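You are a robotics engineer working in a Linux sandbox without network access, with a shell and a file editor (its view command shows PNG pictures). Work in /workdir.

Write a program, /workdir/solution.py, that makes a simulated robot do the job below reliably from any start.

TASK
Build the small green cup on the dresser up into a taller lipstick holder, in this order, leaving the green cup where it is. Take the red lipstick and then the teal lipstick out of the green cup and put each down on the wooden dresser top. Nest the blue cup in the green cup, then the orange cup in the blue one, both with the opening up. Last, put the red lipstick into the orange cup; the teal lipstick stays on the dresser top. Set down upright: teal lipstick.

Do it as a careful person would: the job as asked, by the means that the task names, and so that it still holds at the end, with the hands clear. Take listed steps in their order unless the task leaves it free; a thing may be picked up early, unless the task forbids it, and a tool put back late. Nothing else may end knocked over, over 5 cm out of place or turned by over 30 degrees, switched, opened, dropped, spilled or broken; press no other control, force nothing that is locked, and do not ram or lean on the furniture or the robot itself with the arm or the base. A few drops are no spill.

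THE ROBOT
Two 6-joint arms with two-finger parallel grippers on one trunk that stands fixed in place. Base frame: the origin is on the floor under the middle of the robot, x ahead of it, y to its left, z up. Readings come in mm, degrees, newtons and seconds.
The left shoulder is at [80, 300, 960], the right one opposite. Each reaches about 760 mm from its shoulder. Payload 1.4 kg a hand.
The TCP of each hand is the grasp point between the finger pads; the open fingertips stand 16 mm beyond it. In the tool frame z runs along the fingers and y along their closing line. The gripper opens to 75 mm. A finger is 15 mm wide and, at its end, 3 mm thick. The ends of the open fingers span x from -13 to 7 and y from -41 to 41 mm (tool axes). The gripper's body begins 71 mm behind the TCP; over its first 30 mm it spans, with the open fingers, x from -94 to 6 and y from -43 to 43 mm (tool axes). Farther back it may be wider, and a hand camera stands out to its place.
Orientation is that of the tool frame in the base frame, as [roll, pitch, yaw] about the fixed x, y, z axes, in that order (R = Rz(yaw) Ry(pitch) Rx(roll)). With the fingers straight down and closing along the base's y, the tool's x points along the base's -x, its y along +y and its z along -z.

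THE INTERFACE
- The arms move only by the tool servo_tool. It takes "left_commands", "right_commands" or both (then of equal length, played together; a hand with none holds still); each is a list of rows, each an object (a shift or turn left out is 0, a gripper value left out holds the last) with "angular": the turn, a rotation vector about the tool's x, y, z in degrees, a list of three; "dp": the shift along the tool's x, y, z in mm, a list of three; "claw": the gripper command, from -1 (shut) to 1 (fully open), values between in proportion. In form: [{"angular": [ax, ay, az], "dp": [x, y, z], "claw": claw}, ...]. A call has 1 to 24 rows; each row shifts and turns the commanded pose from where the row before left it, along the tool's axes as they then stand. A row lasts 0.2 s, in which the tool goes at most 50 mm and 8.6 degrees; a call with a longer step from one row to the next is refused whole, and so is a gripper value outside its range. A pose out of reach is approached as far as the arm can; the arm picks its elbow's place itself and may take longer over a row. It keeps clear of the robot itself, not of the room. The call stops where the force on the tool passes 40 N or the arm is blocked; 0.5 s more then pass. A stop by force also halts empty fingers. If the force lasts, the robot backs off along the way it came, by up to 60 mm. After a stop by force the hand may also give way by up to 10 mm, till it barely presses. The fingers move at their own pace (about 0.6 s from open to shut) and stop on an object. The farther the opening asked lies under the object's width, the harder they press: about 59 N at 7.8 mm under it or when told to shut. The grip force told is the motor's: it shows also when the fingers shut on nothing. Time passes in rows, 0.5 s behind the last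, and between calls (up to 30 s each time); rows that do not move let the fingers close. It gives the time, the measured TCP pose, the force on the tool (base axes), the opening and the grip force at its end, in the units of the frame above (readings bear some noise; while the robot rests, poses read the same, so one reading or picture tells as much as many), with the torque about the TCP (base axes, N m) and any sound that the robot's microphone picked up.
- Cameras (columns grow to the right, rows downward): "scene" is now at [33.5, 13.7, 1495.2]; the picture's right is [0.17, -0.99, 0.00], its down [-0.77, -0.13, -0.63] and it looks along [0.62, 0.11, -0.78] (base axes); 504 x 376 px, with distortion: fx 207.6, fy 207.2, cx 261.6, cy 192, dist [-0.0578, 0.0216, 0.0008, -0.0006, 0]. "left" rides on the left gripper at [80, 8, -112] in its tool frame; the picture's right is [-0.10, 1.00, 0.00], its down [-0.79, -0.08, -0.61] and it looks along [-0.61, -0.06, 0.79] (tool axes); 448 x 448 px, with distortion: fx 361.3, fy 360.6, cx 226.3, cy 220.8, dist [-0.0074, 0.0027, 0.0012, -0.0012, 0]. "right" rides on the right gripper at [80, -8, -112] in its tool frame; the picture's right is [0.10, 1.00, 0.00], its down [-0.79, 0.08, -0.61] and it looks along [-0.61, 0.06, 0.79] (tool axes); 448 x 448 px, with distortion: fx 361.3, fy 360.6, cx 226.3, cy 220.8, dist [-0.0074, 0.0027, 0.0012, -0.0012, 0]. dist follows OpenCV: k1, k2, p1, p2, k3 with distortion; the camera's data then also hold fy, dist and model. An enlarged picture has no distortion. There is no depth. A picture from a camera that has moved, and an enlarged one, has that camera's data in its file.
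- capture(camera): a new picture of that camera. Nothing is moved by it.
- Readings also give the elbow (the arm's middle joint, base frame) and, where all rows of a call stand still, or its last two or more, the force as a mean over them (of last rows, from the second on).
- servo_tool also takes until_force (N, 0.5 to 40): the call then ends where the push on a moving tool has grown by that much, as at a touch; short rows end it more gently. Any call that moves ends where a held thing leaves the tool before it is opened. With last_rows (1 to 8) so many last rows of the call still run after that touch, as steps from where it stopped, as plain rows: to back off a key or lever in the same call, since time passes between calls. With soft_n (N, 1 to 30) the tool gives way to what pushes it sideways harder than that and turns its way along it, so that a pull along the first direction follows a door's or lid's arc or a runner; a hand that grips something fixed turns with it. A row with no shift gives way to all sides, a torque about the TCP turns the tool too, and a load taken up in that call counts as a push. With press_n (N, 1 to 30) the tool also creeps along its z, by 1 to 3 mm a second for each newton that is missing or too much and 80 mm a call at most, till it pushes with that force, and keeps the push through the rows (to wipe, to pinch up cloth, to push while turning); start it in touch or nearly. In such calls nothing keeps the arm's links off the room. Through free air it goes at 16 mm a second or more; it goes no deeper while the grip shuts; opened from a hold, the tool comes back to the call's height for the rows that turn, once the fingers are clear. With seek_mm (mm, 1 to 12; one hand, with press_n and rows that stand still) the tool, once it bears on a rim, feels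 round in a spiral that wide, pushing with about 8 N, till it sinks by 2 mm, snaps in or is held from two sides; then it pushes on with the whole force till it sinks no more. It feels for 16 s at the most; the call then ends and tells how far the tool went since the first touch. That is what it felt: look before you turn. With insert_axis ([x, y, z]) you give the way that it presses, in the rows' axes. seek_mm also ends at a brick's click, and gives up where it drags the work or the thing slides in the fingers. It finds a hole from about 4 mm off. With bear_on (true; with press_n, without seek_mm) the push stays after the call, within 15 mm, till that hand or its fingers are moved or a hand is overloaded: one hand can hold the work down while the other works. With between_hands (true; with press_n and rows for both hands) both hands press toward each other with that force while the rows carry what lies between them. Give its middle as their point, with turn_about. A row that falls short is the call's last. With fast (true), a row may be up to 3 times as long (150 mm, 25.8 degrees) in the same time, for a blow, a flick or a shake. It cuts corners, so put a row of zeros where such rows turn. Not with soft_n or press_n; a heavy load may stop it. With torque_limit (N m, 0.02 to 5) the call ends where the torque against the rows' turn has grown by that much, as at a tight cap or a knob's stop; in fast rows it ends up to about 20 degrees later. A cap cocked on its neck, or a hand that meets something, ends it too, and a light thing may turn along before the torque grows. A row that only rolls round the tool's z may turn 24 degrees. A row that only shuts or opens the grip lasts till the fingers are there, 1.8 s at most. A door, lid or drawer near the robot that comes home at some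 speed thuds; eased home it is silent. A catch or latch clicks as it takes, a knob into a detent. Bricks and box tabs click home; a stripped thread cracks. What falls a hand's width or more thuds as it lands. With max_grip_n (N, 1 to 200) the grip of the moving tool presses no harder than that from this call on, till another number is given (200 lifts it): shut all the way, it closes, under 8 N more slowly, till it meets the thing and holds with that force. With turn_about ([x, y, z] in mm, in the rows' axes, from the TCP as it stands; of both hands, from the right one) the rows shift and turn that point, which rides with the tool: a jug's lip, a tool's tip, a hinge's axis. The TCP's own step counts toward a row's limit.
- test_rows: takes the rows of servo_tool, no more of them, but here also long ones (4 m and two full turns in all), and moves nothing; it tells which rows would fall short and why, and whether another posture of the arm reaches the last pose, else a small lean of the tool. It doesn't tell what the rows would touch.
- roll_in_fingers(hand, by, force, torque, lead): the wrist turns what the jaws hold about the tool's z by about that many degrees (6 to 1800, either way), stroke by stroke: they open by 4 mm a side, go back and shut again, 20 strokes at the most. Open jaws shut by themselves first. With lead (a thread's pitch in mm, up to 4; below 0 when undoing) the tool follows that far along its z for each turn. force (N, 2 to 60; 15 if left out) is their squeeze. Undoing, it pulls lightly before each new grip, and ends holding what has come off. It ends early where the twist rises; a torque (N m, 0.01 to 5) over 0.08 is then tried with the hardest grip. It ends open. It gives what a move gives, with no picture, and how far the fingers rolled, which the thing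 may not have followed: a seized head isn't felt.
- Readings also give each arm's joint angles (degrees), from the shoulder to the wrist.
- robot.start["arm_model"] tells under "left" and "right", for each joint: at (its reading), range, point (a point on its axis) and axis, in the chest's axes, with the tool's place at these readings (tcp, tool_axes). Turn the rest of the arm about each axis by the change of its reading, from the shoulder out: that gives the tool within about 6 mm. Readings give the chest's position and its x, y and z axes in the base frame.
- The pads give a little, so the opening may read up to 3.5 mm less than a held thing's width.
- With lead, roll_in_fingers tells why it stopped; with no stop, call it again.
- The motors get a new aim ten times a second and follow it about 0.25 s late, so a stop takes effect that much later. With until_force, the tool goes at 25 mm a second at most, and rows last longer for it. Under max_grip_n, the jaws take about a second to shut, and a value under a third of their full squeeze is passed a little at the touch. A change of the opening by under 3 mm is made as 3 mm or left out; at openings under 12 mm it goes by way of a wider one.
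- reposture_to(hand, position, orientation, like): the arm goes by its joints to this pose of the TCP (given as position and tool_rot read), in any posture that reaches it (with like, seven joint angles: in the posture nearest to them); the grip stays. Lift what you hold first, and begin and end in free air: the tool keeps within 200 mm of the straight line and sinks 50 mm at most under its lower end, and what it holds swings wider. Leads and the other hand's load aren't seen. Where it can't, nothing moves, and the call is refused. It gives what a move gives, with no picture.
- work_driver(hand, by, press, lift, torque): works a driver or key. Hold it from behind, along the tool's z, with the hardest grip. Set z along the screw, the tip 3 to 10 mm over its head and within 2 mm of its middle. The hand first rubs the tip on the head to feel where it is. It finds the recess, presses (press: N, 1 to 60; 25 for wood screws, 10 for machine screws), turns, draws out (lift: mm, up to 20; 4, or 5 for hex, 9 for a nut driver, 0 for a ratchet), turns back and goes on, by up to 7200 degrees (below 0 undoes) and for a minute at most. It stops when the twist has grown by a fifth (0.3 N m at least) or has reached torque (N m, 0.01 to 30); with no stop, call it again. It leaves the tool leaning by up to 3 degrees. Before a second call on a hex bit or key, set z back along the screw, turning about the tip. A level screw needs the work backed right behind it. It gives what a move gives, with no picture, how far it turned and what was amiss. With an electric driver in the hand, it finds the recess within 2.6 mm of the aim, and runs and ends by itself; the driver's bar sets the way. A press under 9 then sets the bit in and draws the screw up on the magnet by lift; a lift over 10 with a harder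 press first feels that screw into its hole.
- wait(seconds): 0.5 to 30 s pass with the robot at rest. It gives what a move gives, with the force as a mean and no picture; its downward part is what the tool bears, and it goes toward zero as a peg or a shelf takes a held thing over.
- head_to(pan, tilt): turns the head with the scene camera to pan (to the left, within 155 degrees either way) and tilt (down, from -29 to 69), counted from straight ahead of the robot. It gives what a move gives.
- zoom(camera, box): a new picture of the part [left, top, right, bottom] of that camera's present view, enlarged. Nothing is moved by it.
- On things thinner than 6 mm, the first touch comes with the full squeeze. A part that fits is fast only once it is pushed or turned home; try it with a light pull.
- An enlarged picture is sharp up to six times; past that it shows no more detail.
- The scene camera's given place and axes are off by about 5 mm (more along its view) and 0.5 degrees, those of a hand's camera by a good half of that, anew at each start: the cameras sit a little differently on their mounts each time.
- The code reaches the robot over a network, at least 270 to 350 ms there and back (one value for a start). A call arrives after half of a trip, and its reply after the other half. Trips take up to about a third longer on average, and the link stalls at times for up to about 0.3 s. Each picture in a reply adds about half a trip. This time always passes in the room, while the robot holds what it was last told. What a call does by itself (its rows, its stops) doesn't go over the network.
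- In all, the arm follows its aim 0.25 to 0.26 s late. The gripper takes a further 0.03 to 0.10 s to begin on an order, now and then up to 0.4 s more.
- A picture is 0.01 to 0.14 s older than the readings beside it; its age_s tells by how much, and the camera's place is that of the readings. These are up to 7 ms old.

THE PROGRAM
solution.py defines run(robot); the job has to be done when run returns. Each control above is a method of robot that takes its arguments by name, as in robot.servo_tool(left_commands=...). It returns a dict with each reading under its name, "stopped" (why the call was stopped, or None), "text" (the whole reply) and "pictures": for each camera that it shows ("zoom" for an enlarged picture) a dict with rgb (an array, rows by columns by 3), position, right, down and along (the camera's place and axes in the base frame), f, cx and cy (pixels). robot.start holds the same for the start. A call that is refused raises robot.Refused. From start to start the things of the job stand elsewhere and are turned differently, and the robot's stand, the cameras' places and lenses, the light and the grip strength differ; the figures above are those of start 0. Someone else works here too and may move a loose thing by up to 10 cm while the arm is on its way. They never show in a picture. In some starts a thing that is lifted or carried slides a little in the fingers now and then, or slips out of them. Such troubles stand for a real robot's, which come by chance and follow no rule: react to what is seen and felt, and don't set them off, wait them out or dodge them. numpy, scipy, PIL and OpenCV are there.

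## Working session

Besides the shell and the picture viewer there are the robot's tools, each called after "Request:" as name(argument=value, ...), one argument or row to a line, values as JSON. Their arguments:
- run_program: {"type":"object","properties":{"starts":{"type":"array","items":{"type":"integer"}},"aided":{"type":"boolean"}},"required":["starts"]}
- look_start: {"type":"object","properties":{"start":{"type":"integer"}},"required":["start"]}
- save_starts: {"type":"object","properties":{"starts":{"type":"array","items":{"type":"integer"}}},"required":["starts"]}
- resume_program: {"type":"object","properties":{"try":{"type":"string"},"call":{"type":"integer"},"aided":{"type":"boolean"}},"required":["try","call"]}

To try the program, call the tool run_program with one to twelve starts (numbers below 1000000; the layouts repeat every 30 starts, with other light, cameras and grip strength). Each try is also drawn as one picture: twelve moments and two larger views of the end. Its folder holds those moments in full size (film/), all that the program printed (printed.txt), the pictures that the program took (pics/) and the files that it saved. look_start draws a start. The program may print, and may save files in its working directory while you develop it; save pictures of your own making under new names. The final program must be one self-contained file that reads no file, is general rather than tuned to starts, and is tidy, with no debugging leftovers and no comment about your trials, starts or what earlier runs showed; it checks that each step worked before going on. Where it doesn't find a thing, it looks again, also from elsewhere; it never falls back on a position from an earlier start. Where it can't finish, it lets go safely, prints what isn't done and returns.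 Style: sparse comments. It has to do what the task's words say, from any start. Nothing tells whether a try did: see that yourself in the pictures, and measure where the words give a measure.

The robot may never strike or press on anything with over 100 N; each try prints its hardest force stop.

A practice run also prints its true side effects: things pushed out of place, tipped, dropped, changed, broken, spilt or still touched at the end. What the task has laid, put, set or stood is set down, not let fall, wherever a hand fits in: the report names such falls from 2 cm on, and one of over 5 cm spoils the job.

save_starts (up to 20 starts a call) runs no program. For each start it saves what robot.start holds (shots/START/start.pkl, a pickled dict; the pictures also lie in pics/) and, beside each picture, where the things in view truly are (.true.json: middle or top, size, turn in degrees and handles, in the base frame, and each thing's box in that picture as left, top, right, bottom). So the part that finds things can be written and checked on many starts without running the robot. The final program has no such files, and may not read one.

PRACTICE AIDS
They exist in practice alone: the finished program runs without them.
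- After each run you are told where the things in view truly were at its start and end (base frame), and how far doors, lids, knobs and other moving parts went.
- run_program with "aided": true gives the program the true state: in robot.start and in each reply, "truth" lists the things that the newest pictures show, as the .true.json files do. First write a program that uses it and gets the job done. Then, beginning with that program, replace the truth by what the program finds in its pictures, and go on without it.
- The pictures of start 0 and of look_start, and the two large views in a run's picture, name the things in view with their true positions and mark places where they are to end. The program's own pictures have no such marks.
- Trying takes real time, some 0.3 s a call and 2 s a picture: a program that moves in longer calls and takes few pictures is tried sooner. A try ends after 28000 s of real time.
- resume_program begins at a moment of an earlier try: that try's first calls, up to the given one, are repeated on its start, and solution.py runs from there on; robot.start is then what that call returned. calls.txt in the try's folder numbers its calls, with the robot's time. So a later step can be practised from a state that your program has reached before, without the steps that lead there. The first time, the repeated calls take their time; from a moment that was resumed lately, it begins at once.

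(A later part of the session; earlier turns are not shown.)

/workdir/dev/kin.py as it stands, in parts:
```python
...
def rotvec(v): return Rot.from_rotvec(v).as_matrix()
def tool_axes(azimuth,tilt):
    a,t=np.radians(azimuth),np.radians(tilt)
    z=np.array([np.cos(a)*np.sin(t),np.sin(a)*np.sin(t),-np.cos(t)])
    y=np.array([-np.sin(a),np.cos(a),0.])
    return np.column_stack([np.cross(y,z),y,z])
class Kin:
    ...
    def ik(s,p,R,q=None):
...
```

View /workdir/pics/z.png

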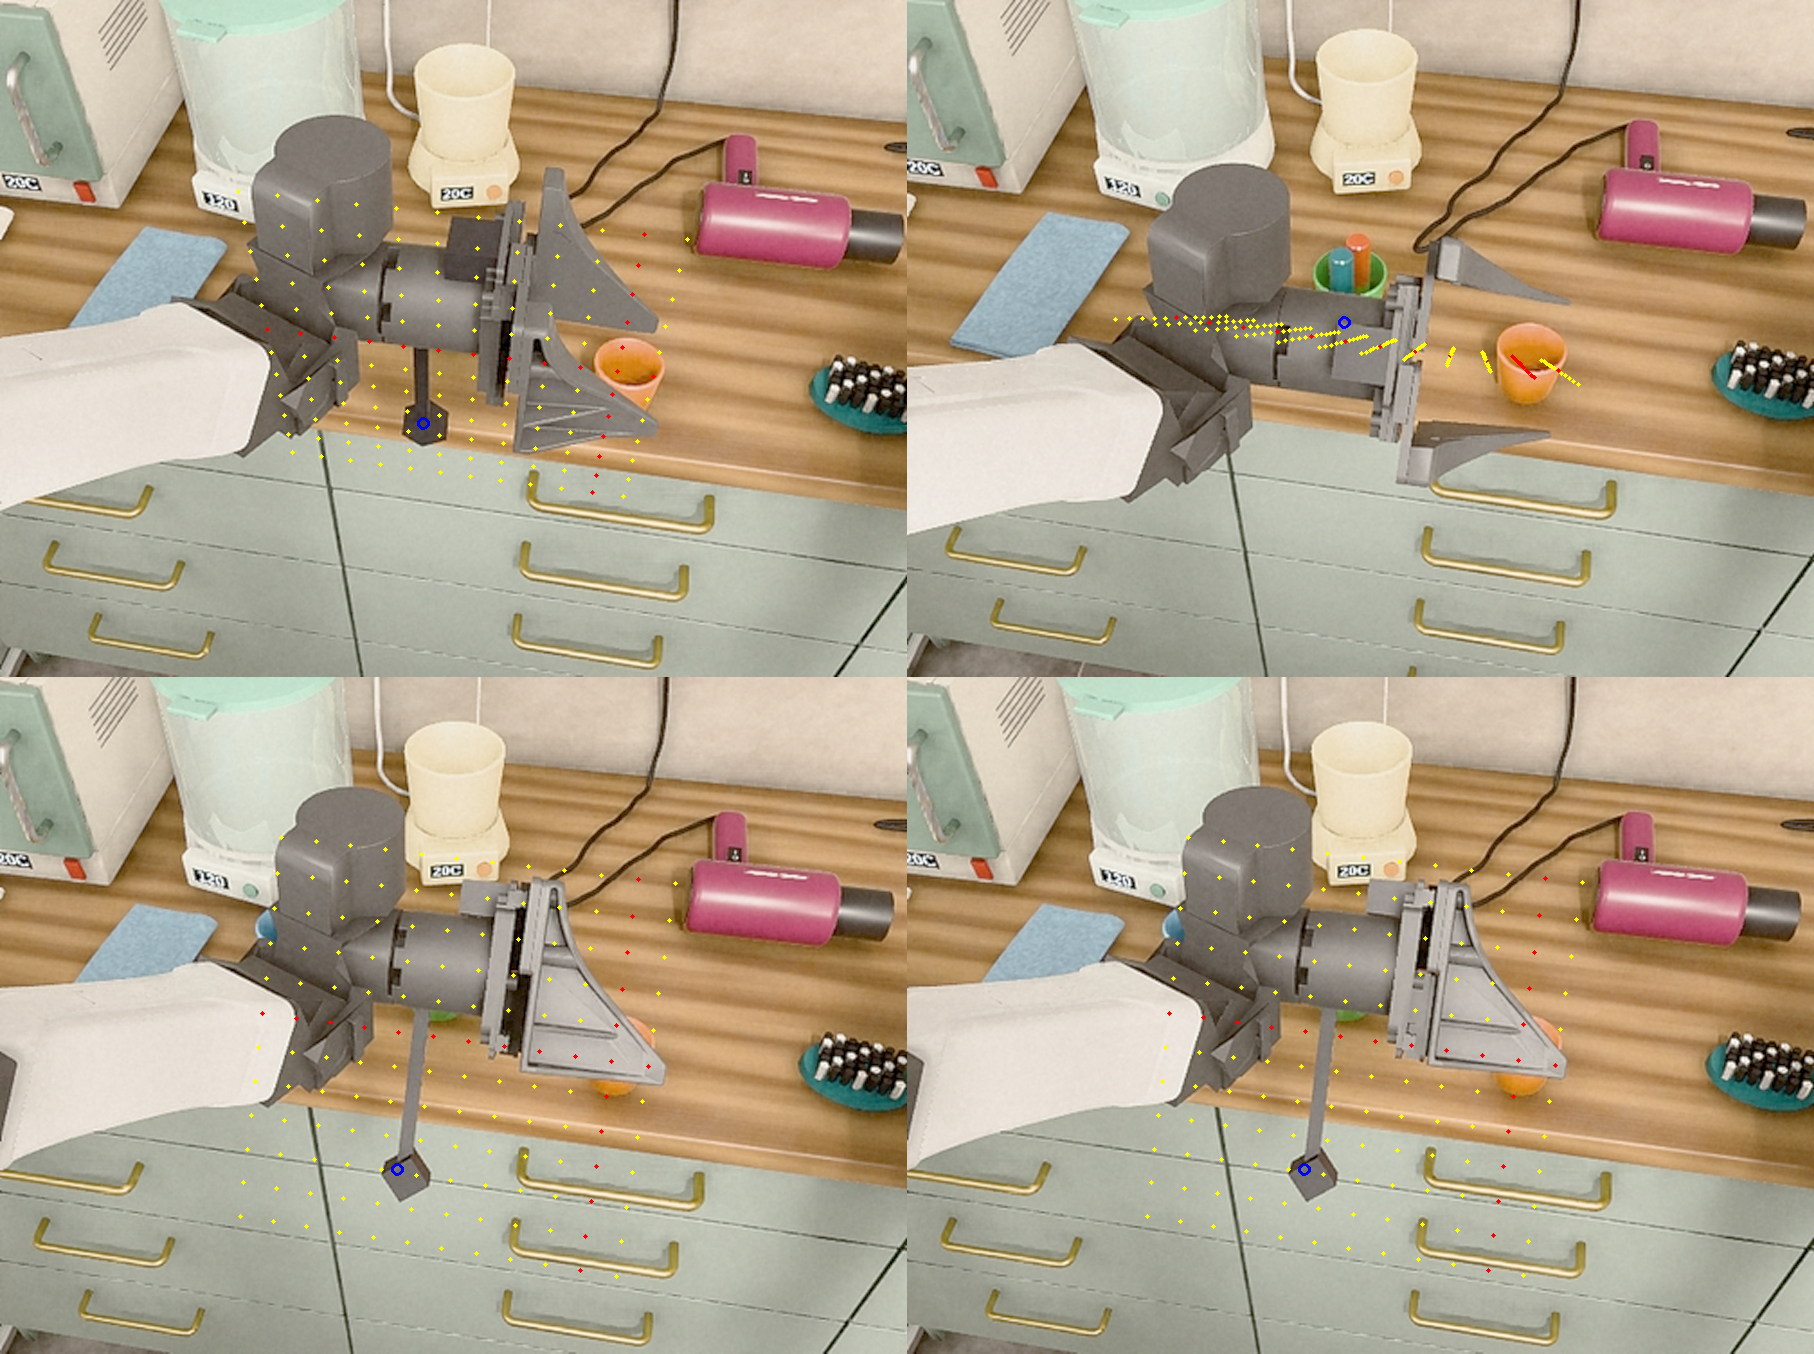

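```bash
cd /workdir/dev; cat > exp2.py <<'E'
import pickle
def pose(r,h): return np.array(r[h+'_position']),Rot.from_euler('xyz',r[h+'_tool_rot'],degrees=True).as_matrix()
def rows_to(p0,R0,p1,R1,step=30,turn=7):
    rv=Rot.from_matrix(R0.T@R1).as_rotvec()
    n=int(max(1,np.ceil(np.linalg.norm(p1-p0)/step),np.ceil(np.degrees(np.linalg.norm(rv))/turn)))
    return [{'dp':((R0@rotvec(rv*i/n)).T@(p1-p0)/n).tolist(),'angular':np.degrees(rv/n).tolist()} for i in range(n)]
def run(robot):
    r=robot.start; log=[]; moves=[]
    T=r['truth']
    cups={}
    for t in T:
        if t['name']=='dosing cup': cups['blue']=t
        if t['name']=='stacking cup': cups['green' if t['size'][0]>62 else 'orange']=t
    K={h:Kin(r['arm_model'][h],np.array(r['chest position'])) for h in ('left','right')}
    cmd={h:pose(r,h) for h in K}
    def go(h,p,R,claw=None):
        nonlocal r
        p=np.array(p,float)
        rows=rows_to(*cmd[h],p,R)
        if claw is not None: rows[0]['claw']=claw
        for i in range(0,len(rows),24): r=robot.servo_tool(**{h+'_commands':rows[i:i+24]})
        cmd[h]=(p,R)
        moves.append((h,p,R,pose(r,h),r[h+'_joint angles'],r[h+'_force']))
        if r['stopped'] or [k for k in r if 'reach' in k]: print(r['text'])
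    def shot(h,tag):
        c=robot.capture(camera=h)['pictures'][h]
        log.append((tag,h,pose(r,h),r[h+'_opening'],c))
    robot.head_to(pan=3,tilt=48)
    c=robot.capture(camera='scene')['pictures']['scene']
    log.append(('scene','scene',None,None,c))
    def zoom(P,w):
        q=np.array(P)-c['position']
        u=c['cx']+c['f']*(q@c['right'])/(q@c['along']); v=c['cy']+c['f']*(q@c['down'])/(q@c['along'])
        log.append(('zoom','scene',None,None,robot.zoom(camera='scene',box=[int(u-w),int(v-w*.746),int(u+w),int(v+w*.746)])['pictures']['zoom']))
    zoom([600,40,860],80)
    for k in cups: zoom(cups[k]['centre'],40)
    for h,names in (('left',['blue','green']),('right',['orange','green'])):
        home=cmd[h]
        go(h,home[0]+[0,0,100],home[1])
        for n in names:
            P=np.array(cups[n]['centre'],float); P[2]=910 if n=='green' else 900
            d=P-K[h].pt[0]; az=np.degrees(np.arctan2(d[1],d[0]))
            for t in range(35,80,5):
                q=K[h].ik(P,tool_axes(az,t))
                if q is not None and q[2]>38: break
            R=tool_axes(az,t)
            go(h,P-R[:,2]*70+[0,0,70],R)
            shot(h,n+' high')
            go(h,P-R[:,2]*60+[0,0,0],R,claw=0.1 if n=='green' else 1)
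            shot(h,n+' low')
            go(h,P-R[:,2]*70+[0,0,70],R,claw=1)
        go(h,home[0]+[0,0,100],home[1])
        go(h,*home)
    pickle.dump((log,T,moves,{k:v for k,v in robot.start.items()}),open('log.pkl','wb'))
E
cat kin.py exp2.py > ../solution.py
```

```text
(no output)
```

Request:
run_program(
  starts=[0,5,14,23],
  aided=true,
)

```text
start 0: the program ran to its end; ended at 41 s after 32 calls; force stops 0; side effects: none; picture: runs/007_start0/film.png
truly, at the start (base frame, mm): dressing counter top [630.0, -50.0, 840.0], turned -90.0 degrees; dosing cup middle [667.0, 269.0, 870.0], turned -137.0 degrees; stacking cup middle [649.0, 127.0, 865.0], turned -119.0 degrees; stacking cup middle [586.0, -38.0, 865.0], turned -26.0 degrees; hairbrush middle [610.0, -298.0, 854.0], turned -10.0 degrees; face cloth middle [630.0, 421.0, 846.0], its own corners [[546.0, 477.0, 843.0], [546.0, 473.0, 849.0], [723.0, 449.0, 849.0], [723.0, 453.0, 843.0]], 53% lying open; lid middle [639.0, 133.0, 897.0], turned -119.0 degrees; lid middle [659.0, 121.0, 897.0], turned -119.0 degrees; dresser left top drawer middle [724.0, 517.0, 723.0], slid to 0.0 (shut 0.0, open 335.0); hair dryer middle [857.0, -188.0, 876.0], turned -90.0 degrees; dresser middle top drawer middle [724.0, -50.0, 723.0], slid to 0.0 (shut 0.0, open 335.0); bottle steriliser middle [847.0, 341.0, 945.0], turned -102.0 degrees
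truly, at the end (base frame, mm): lipstick middle [659.0, 121.0, 880.0], turned -119.0 degrees; dressing counter top [630.0, -50.0, 840.0], turned -90.0 degrees; dosing cup middle [667.0, 269.0, 870.0], turned -137.0 degrees; stacking cup middle [649.0, 127.0, 865.0], turned -119.0 degrees; stacking cup middle [586.0, -38.0, 865.0], turned -26.0 degrees; hairbrush middle [610.0, -298.0, 854.0], turned -10.0 degrees; face cloth middle [630.0, 421.0, 846.0], its own corners [[546.0, 477.0, 843.0], [546.0, 473.0, 849.0], [723.0, 449.0, 849.0], [723.0, 453.0, 843.0]], 53% lying open; lid middle [639.0, 133.0, 897.0], turned -119.0 degrees; lid middle [659.0, 121.0, 897.0], turned -119.0 degrees; dresser left top drawer middle [724.0, 517.0, 723.0], slid to 0.0 (shut 0.0, open 335.0); hair dryer middle [857.0, -188.0, 876.0], turned -90.0 degrees; dresser middle top drawer middle [724.0, -50.0, 723.0], slid to 0.0 (shut 0.0, open 335.0); bottle steriliser middle [847.0, 341.0, 945.0], turned -102.0 degrees
truly, parts that move: dresser left top drawer slides from 0 (shut) to 335 (open) mm: 0 at the start, 0 to 0 on the way, 0 at the end; dresser middle top drawer slides from 0 (shut) to 335 (open) mm: 0 at the start, 0 to 0 on the way, 0 at the end; steriliser button slides from 0 (shut) to 3 (open) mm: -0 at the start, -0 to -0 on the way, -0 at the end; bottle steriliser lid turns from 0 (shut) to 100 (open) degrees: -0 at the start, -0 to -0 on the way, -0 at the end; hot towel cabinet door turns from 0 (shut) to 110 (open) degrees: 0 at the start, 0 to 0 on the way, 0 at the end; bottle warmer button slides from 0 (shut) to 3 (open) mm: -0 at the start, -0 to -0 on the way, -0 at the end; dresser middle second drawer slides from 0 (shut) to 335 (open) mm: 0 at the start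, 0 to 0 on the way, 0 at the end; hot towel cabinet switch turns from 0 (shut) to 18 (open) degrees: -0 at the start, -0 to -0 on the way, -0 at the end

start 5: the program ran to its end; ended at 40 s after 32 calls; force stops 0; side effects: none; picture: runs/007_start5/film.png
truly, at the start (base frame, mm): dressing counter top [530.0, -100.0, 840.0], turned -90.0 degrees; dosing cup middle [483.0, 94.0, 870.0], turned -18.0 degrees; stacking cup middle [483.0, -34.0, 865.0], turned -85.0 degrees; stacking cup middle [512.0, -129.0, 865.0], turned -69.0 degrees; hairbrush middle [510.0, -348.0, 854.0], turned -10.0 degrees; face cloth middle [530.0, 371.0, 846.0], its own corners [[446.0, 427.0, 843.0], [446.0, 423.0, 849.0], [623.0, 399.0, 849.0], [623.0, 403.0, 843.0]], 53% lying open; lid middle [472.0, -35.0, 897.0], turned -85.0 degrees; lid middle [494.0, -33.0, 897.0], turned -85.0 degrees; face cloth middle [530.0, 581.0, 846.0], its own corners [[434.0, 613.0, 843.0], [435.0, 610.0, 849.0], [612.0, 633.0, 849.0], [611.0, 636.0, 843.0]], 53% lying open; dresser left top drawer middle [624.0, 467.0, 723.0], slid to 0.0 (shut 0.0, open 335.0); hair dryer middle [757.0, -238.0, 876.0], turned -90.0 degrees; dresser middle top drawer middle [624.0, -100.0, 723.0], slid to 0.0 (shut 0.0, open 335.0); bottle steriliser middle [747.0, 291.0, 945.0], turned -102.0 degrees; hot towel cabinet door middle [639.0, 578.0, 981.0], turned to 0.0 degrees (shut 0.0, open 110.0); bottle steriliser lid middle [748.0, 290.0, 1058.0], turned to -0.0 degrees (shut 0.0, open 100.0); dresser left second drawer middle [622.0, 467.0, 577.0], slid to 0.0 (shut 0.0, open 335.0)
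truly, at the end (base frame, mm): lipstick middle [495.0, -33.0, 880.0], turned -85.0 degrees; dressing counter top [530.0, -100.0, 840.0], turned -90.0 degrees; dosing cup middle [483.0, 94.0, 870.0], turned -18.0 degrees; stacking cup middle [483.0, -34.0, 865.0], turned -85.0 degrees; stacking cup middle [512.0, -129.0, 865.0], turned -69.0 degrees; hairbrush middle [510.0, -348.0, 854.0], turned -10.0 degrees; face cloth middle [530.0, 371.0, 846.0], its own corners [[446.0, 427.0, 843.0], [446.0, 423.0, 849.0], [623.0, 399.0, 849.0], [623.0, 403.0, 843.0]], 53% lying open; lid middle [472.0, -35.0, 897.0], turned -85.0 degrees; lid middle [494.0, -33.0, 897.0], turned -85.0 degrees; face cloth middle [530.0, 581.0, 846.0], its own corners [[434.0, 613.0, 843.0], [435.0, 610.0, 849.0], [612.0, 633.0, 849.0], [611.0, 636.0, 843.0]], 53% lying open; hair dryer middle [757.0, -238.0, 876.0], turned -90.0 degrees; dresser left top drawer middle [624.0, 467.0, 723.0], slid to 0.0 (shut 0.0, open 335.0); dresser middle top drawer middle [624.0, -100.0, 723.0], slid to 0.0 (shut 0.0, open 335.0); bottle steriliser middle [747.0, 291.0, 945.0], turned -102.0 degrees; hot towel cabinet door middle [639.0, 578.0, 981.0], turned to 0.0 degrees (shut 0.0, open 110.0); bottle steriliser lid middle [748.0, 290.0, 1058.0], turned to -0.0 degrees (shut 0.0, open 100.0)
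truly, parts that move: dresser left top drawer slides from 0 (shut) to 335 (open) mm: 0 at the start, 0 to 0 on the way, 0 at the end; dresser middle top drawer slides from 0 (shut) to 335 (open) mm: 0 at the start, 0 to 0 on the way, 0 at the end; hot towel cabinet door turns from 0 (shut) to 110 (open) degrees: 0 at the start, 0 to 0 on the way, 0 at the end; bottle steriliser lid turns from 0 (shut) to 100 (open) degrees: -0 at the start, -0 to -0 on the way, -0 at the end; dresser left second drawer slides from 0 (shut) to 335 (open) mm: 0 at the start, 0 to 0 on the way, 0 at the end; steriliser button slides from 0 (shut) to 3 (open) mm: -0 at the start, -0 to -0 on the way, -0 at the end; straightener arm turns from 0 (shut) to 8 (open) degrees: -0 at the start, -0 to -0 on the way, -0 at the end; bottle warmer button slides from 0 (shut) to 3 (open) mm: -0 at the start, -0 to -0 on the way, -0 at the end

start 14: the program ran to its end; ended at 41 s after 32 calls; force stops 0; side effects: none; picture: runs/007_start14/film.png
truly, at the start (base frame, mm): dressing counter top [630.0, -50.0, 840.0], turned -90.0 degrees; dosing cup middle [658.0, 254.0, 870.0], turned -143.0 degrees; stacking cup middle [692.0, 24.0, 865.0], turned 17.0 degrees; stacking cup middle [556.0, -74.0, 865.0], turned 12.0 degrees; hairbrush middle [610.0, -298.0, 854.0], turned -10.0 degrees; face cloth middle [630.0, 421.0, 846.0], its own corners [[546.0, 477.0, 843.0], [546.0, 473.0, 849.0], [723.0, 449.0, 849.0], [723.0, 453.0, 843.0]], 53% lying open; lid middle [689.0, 35.0, 897.0], turned 17.0 degrees; lid middle [695.0, 13.0, 897.0], turned 17.0 degrees; clip-in hair piece middle [622.0, -653.0, 841.0], its own corners [[587.0, -540.0, 841.0], [580.0, -761.0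, 841.0], [650.0, -766.0, 842.0], [657.0, -545.0, 841.0]], 100% lying open; dresser left top drawer middle [724.0, 517.0, 723.0], slid to 0.0 (shut 0.0, open 335.0); hair dryer middle [857.0, -188.0, 876.0], turned -90.0 degrees; dresser middle top drawer middle [724.0, -50.0, 723.0], slid to 0.0 (shut 0.0, open 335.0); bottle steriliser middle [847.0, 341.0, 945.0], turned -102.0 degrees
truly, at the end (base frame, mm): dressing counter top [630.0, -50.0, 840.0], turned -90.0 degrees; lipstick middle [695.0, 13.0, 880.0], turned 17.0 degrees; dosing cup middle [658.0, 254.0, 870.0], turned -143.0 degrees; stacking cup middle [692.0, 24.0, 865.0], turned 17.0 degrees; stacking cup middle [556.0, -74.0, 865.0], turned 12.0 degrees; hairbrush middle [610.0, -298.0, 854.0], turned -10.0 degrees; face cloth middle [630.0, 421.0, 846.0], its own corners [[546.0, 477.0, 843.0], [546.0, 473.0, 849.0], [723.0, 449.0, 849.0], [723.0, 453.0, 843.0]], 53% lying open; lid middle [689.0, 35.0, 897.0], turned 17.0 degrees; lid middle [695.0, 13.0, 897.0], turned 17.0 degrees; hair dryer middle [857.0, -188.0, 876.0], turned -90.0 degrees; dresser middle top drawer middle [724.0, -50.0, 723.0], slid to 0.0 (shut 0.0, open 335.0)
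truly, parts that move: dresser left top drawer slides from 0 (shut) to 335 (open) mm: 0 at the start, 0 to 0 on the way, 0 at the end; dresser middle top drawer slides from 0 (shut) to 335 (open) mm: 0 at the start, 0 to 0 on the way, 0 at the end; steriliser button slides from 0 (shut) to 3 (open) mm: -0 at the start, -0 to -0 on the way, -0 at the end; bottle steriliser lid turns from 0 (shut) to 100 (open) degrees: -0 at the start, -0 to -0 on the way, -0 at the end; hot towel cabinet door turns from 0 (shut) to 110 (open) degrees: 0 at the start, 0 to 0 on the way, 0 at the end; bottle warmer button slides from 0 (shut) to 3 (open) mm: -0 at the start, -0 to -0 on the way, -0 at the end; dresser middle second drawer slides from 0 (shut) to 335 (open) mm: 0 at the start, 0 to 0 on the way, 0 at the end
clock: 7.5
left_position: [592.1, 263.7, 1021.7]
left_tool_rot: [-179.8, 31.1, 176.3]
left_force: [-4.2, 0.8, -1.5]
left_torque: [0.03, -0.08, 0.02]
left_opening: 75.0
left_grip_force: 0.0
left_joint angles: [3.9, 54.1, 0.0, 17.3, 77.5, 89.9, 0.1]
left_elbow: [293.1, 284.0, 1115.1]
left hand out of reach, approached as far as the arm can: row 8 (row 8: the arm can't take that pose from this posture; short by 27.0 mm and 4.0 degrees)
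right_position: [397.9, -297.9, 884.5]
right_tool_rot: [179.6, 0.2, -179.2]
right_force: [-0.2, 1.1, -1.3]
right_torque: [0.0, -0.04, -0.02]
right_opening: 75.0
right_grip_force: 0.1
right_joint angles: [0.2, 26.8, 0.0, 93.3, 59.7, 89.6, -0.5]
right_elbow: [199.2, -299.0, 1195.9]
left joints allow a turn about the tool's z of: [120.0, -120.0]
chest position: [0.0, -0.2, 960.0]
chest axes: [[1.0, 0.0, 0.0], [0.0, 1.0, 0.0], [0.0, 0.0, 1.0]]
head pan, tilt: [3.0, 48.1]

start 23: the program ran to its end; ended at 42 s after 32 calls; force stops 0; side effects: none; picture: runs/007_start23/film.png
truly, at the start (base frame, mm): dressing counter top [630.0, -100.0, 840.0], turned -90.0 degrees; dosing cup middle [579.0, 251.0, 870.0], turned 23.0 degrees; stacking cup middle [683.0, 59.0, 865.0], turned -13.0 degrees; stacking cup middle [583.0, -78.0, 865.0], turned 72.0 degrees; hairbrush middle [610.0, -348.0, 854.0], turned -10.0 degrees; face cloth middle [630.0, 371.0, 846.0], its own corners [[546.0, 427.0, 843.0], [546.0, 423.0, 849.0], [723.0, 399.0, 849.0], [723.0, 403.0, 843.0]], 53% lying open; face cloth middle [630.0, 581.0, 846.0], its own corners [[534.0, 613.0, 843.0], [535.0, 610.0, 849.0], [712.0, 633.0, 849.0], [711.0, 636.0, 843.0]], 53% lying open; lid middle [686.0, 70.0, 897.0], turned -13.0 degrees; lid middle [680.0, 48.0, 897.0], turned -13.0 degrees; dresser left top drawer middle [724.0, 467.0, 723.0], slid to 0.0 (shut 0.0, open 335.0); dresser middle top drawer middle [724.0, -100.0, 723.0], slid to 0.0 (shut 0.0, open 335.0); hair dryer middle [857.0, -238.0, 876.0], turned -90.0 degrees; bottle steriliser middle [847.0, 291.0, 945.0], turned -102.0 degrees; hot towel cabinet door middle [739.0, 578.0, 981.0], turned to 0.0 degrees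 (shut 0.0, open 110.0)
truly, at the end (base frame, mm): lipstick middle [686.0, 70.0, 880.0], turned -13.0 degrees; dressing counter top [630.0, -100.0, 840.0], turned -90.0 degrees; lipstick middle [680.0, 48.0, 880.0], turned -13.0 degrees; dosing cup middle [579.0, 251.0, 870.0], turned 23.0 degrees; stacking cup middle [683.0, 59.0, 865.0], turned -13.0 degrees; stacking cup middle [583.0, -78.0, 865.0], turned 72.0 degrees; hairbrush middle [610.0, -348.0, 854.0], turned -10.0 degrees; face cloth middle [630.0, 371.0, 846.0], its own corners [[546.0, 427.0, 843.0], [546.0, 423.0, 849.0], [723.0, 399.0, 849.0], [723.0, 403.0, 843.0]], 53% lying open; face cloth middle [630.0, 581.0, 846.0], its own corners [[534.0, 613.0, 843.0], [535.0, 610.0, 849.0], [712.0, 633.0, 849.0], [711.0, 636.0, 843.0]], 53% lying open; lid middle [686.0, 70.0, 897.0], turned -13.0 degrees; lid middle [680.0, 48.0, 897.0], turned -13.0 degrees; dresser left top drawer middle [724.0, 467.0, 723.0], slid to 0.0 (shut 0.0, open 335.0); dresser middle top drawer middle [724.0, -100.0, 723.0], slid to 0.0 (shut 0.0, open 335.0); hair dryer middle [857.0, -238.0, 876.0], turned -90.0 degrees; bottle steriliser middle [847.0, 291.0, 945.0], turned -102.0 degrees; hot towel cabinet door middle [739.0, 578.0, 981.0], turned to 0.0 degrees (shut 0.0, open 110.0)
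truly, parts that move: dresser left top drawer slides from 0 (shut) to 335 (open) mm: 0 at the start, 0 to 0 on the way, 0 at the end; dresser middle top drawer slides from 0 (shut) to 335 (open) mm: 0 at the start, 0 to 0 on the way, 0 at the end; hot towel cabinet door turns from 0 (shut) to 110 (open) degrees: 0 at the start, 0 to 0 on the way, 0 at the end; steriliser button slides from 0 (shut) to 3 (open) mm: -0 at the start, -0 to -0 on the way, -0 at the end; bottle steriliser lid turns from 0 (shut) to 100 (open) degrees: -0 at the start, -0 to -0 on the way, -0 at the end; bottle warmer button slides from 0 (shut) to 3 (open) mm: -0 at the start, -0 to -0 on the way, -0 at the end
```

```bash
cd /workdir/dev; cat > view1.py <<'E'
import pickle,cv2,numpy as np,sys
def load(s,run='007'): return pickle.load(open(f'/workdir/runs/{run}_start{s}/log.pkl','rb'))
def proj(c,X):
    q=np.atleast_2d(X)-c['position']
    return np.c_[c['cx']+c['f']*(q@c['right'])/(q@c['along']),c['cy']+c.get('fy',c['f'])*(q@c['down'])/(q@c['along'])]
if __name__=='__main__':
  rows=[]
  for s in sys.argv[1:]:
    log,T,moves,st=load(s); out=[]
    for tag,h,pose,op,c in log:
        if h=='scene': continue
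        im=c['rgb'][...,::-1].copy()
        for t in T:
            if 'cup' in t['name'] or t['name']=='lid':
                a=np.linspace(0,6.283,24); r=(t['size'][0]+t['size'][1])/4
                X=np.c_[t['centre'][0]+r*np.cos(a),t['centre'][1]+r*np.sin(a),0*a+t['foot_top_z'][1]]
                if ((X-c['position'])@c['along']).min()<10: continue
                for u in proj(c,X): cv2.circle(im,(int(u[0]),int(u[1])),1,(255,255,255),-1)
        out.append(im[::-1,::-1])
    rows+= [np.hstack(out[:4]),np.hstack(out[4:])]
  cv2.imwrite('/workdir/pics/z.png',np.vstack(rows))
E
python3 view1.py 5 14
```

```text
(no output)
```

View /workdir/pics/z.png

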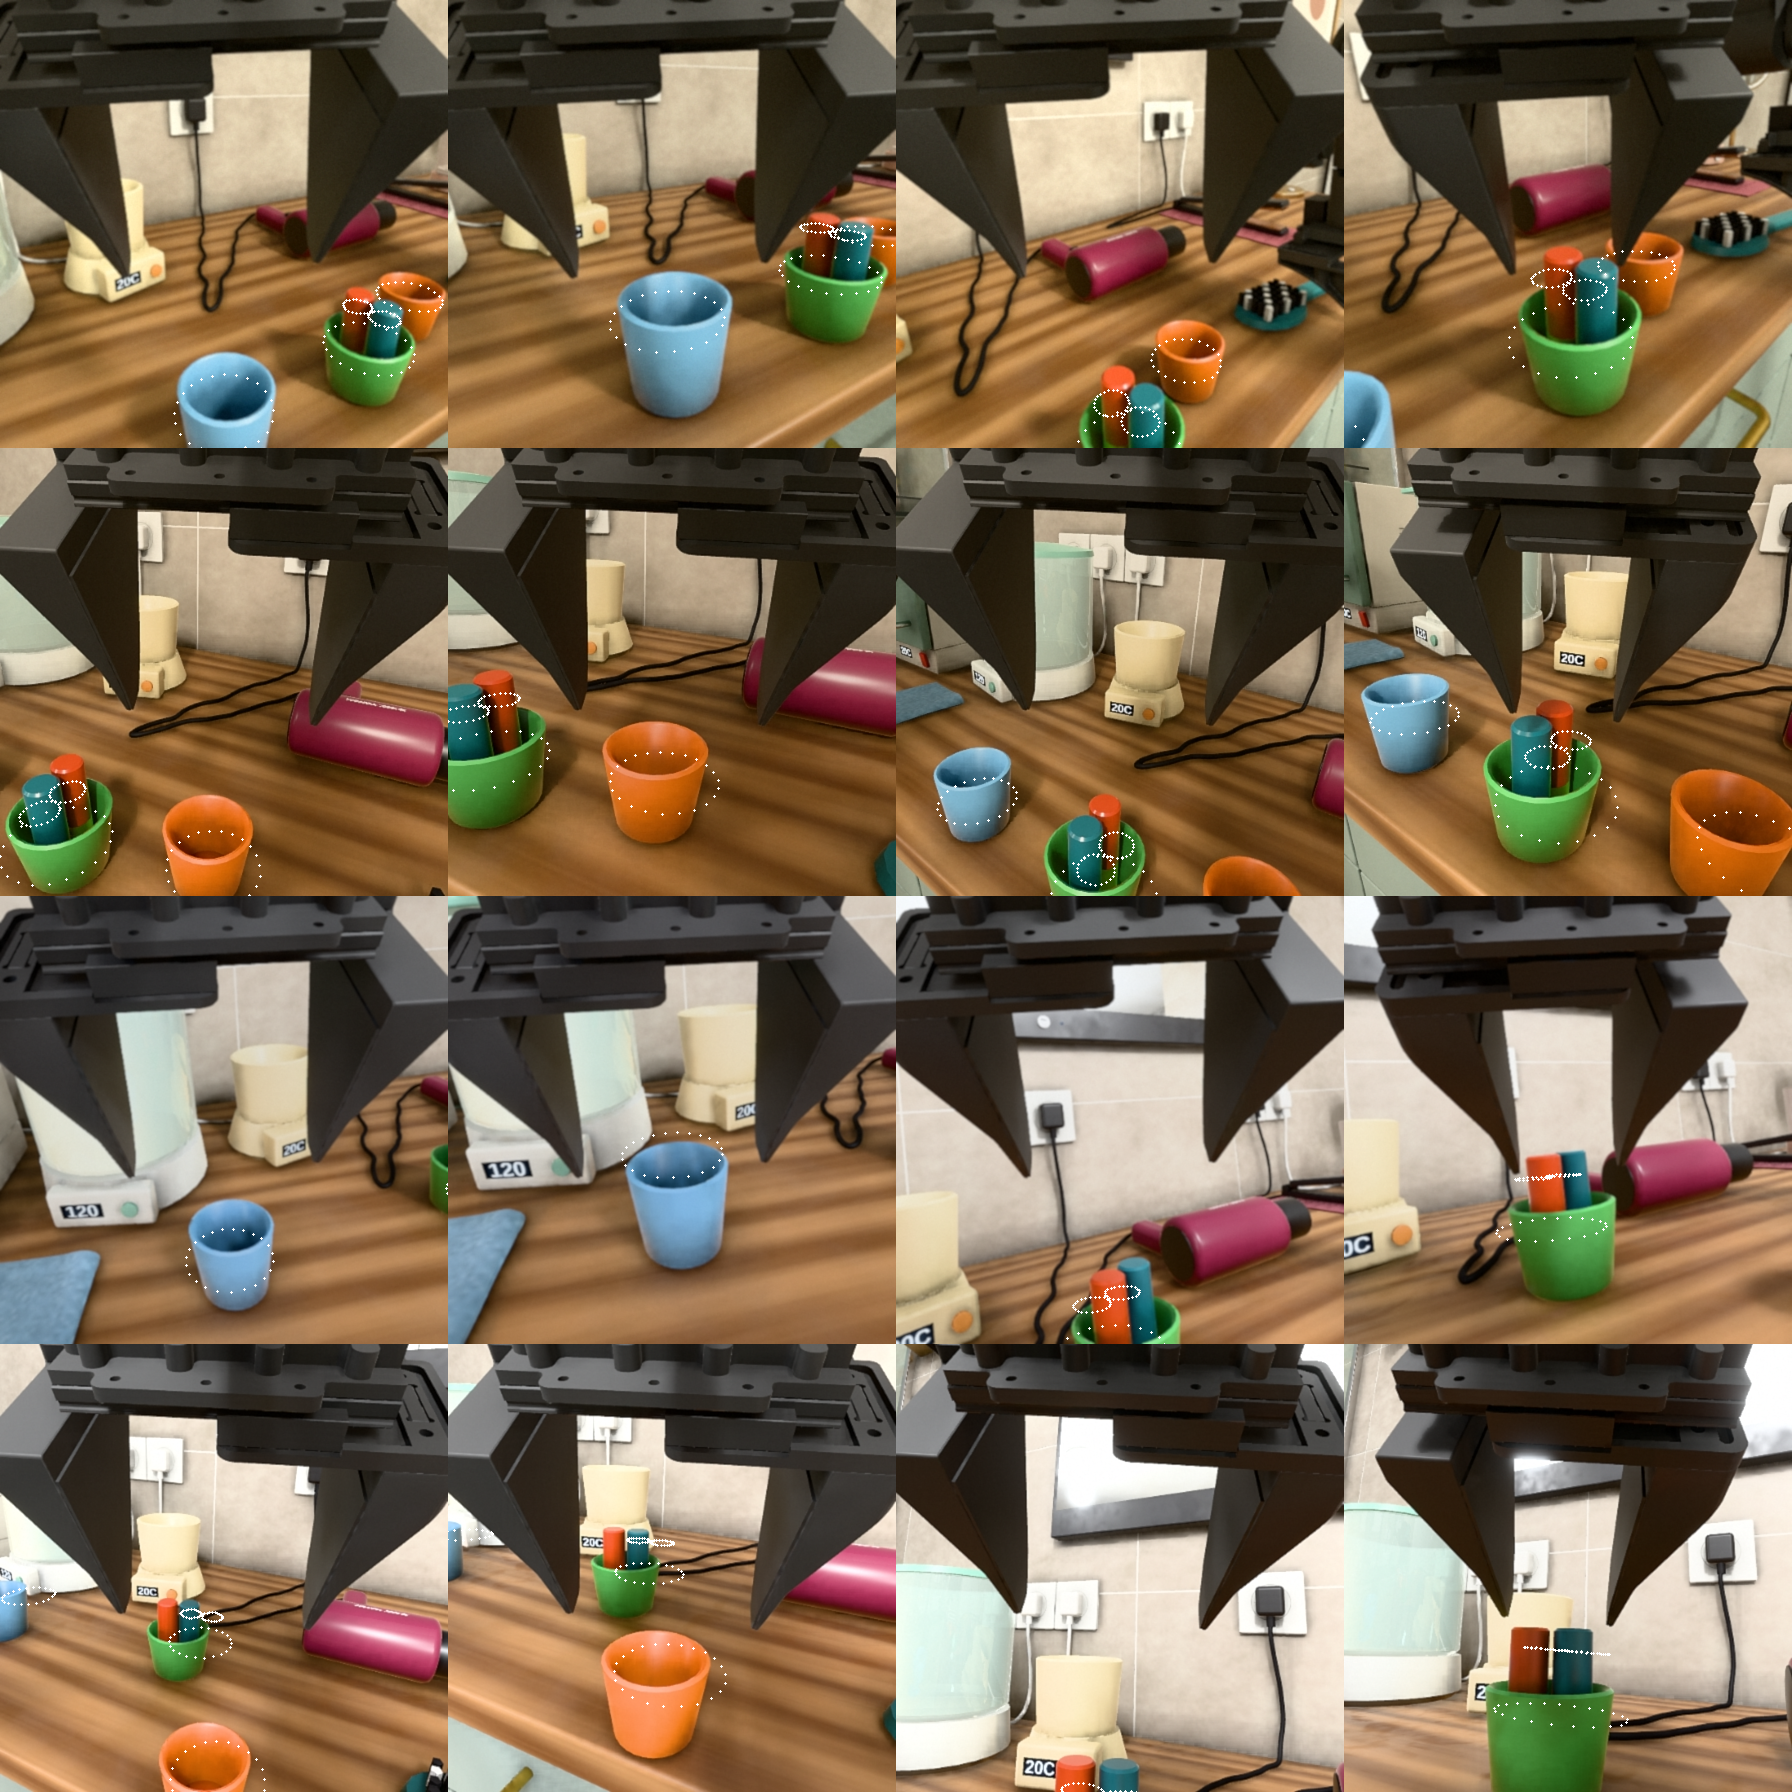

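```bash
cd /workdir/dev; cat > col.py <<'E'
import pickle,cv2,numpy as np,sys
from view1 import load
ims=[]
for s in (0,5,14,23):
    log,T,moves,st=load(s)
    for i in (1,8,10,12):
        im=log[i][4]['rgb']
        if log[i][1]!='scene': im=im[::-1,::-1]
        im=cv2.resize(im[-376:],(300,250),interpolation=cv2.INTER_AREA)
        ims.append(im)
rows=[]
for k in range(4):
    r=[]
    for im in ims[4*k:4*k+4]:
        L=np.log(im.astype(np.float32)+6)
        a=L[...,0]-L[...,1]
        r.append(np.vstack([im[...,::-1],cv2.applyColorMap(np.clip((a+.2)/1.6*255,0,255).astype(np.uint8),cv2.COLORMAP_TURBO)]))
    rows.append(np.hstack(r))
cv2.imwrite('/workdir/pics/z.png',np.hstack([np.vstack(rows[:2]),np.vstack(rows[2:])])[:,:])
E
python3 col.py
```

```text
(no output)
```

View /workdir/pics/z.png

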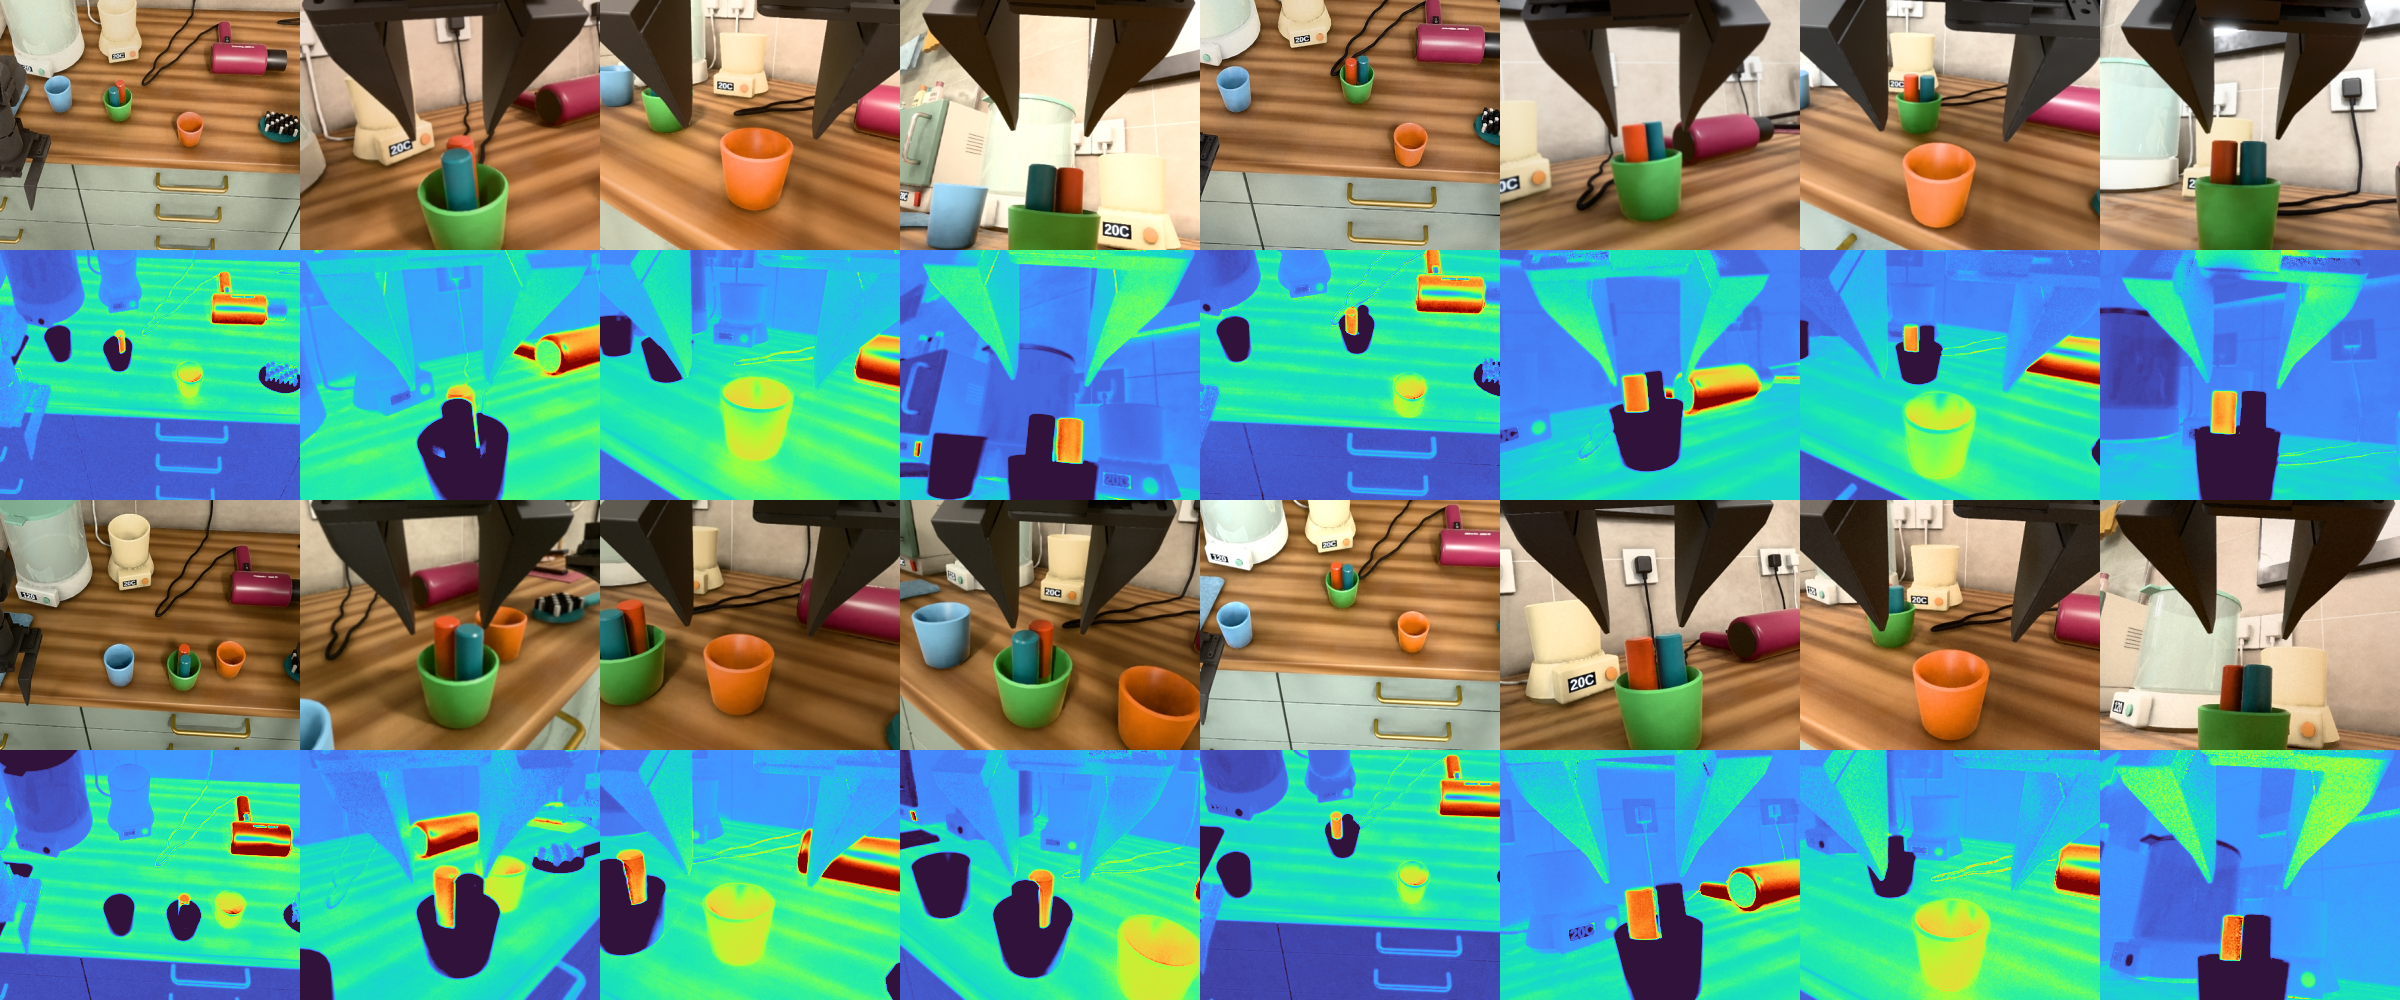

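```bash
cd /workdir/dev; cat > col.py <<'E'
import pickle,cv2,numpy as np,sys
from view1 import load
rows=[]
for s in (0,5,14,23):
    log,T,moves,st=load(s)
    r=[]
    for i in (4,10):
        im=log[i][4]['rgb']
        if log[i][1]!='scene': im=im[::-1,::-1][-260:,90:350]
        else: im=im[58:318,120:380]
        im=np.ascontiguousarray(im)
        lab=cv2.cvtColor(im.astype(np.float32)/255,cv2.COLOR_RGB2Lab)
        f=im.astype(np.float32)
        k=np.median(f[...,0]/(f[...,1]+1))
        cm=lambda a,lo,hi:cv2.applyColorMap(np.clip((a-lo)/(hi-lo)*255,0,255).astype(np.uint8),cv2.COLORMAP_TURBO)
        r+=[im[...,::-1],cm(lab[...,1],0,60),cm(f[...,0]-k*f[...,1],-30,100)]
    rows.append(np.hstack(r))
cv2.imwrite('/workdir/pics/z.png',np.vstack(rows))
E
python3 col.py
```

```text
(no output)
```

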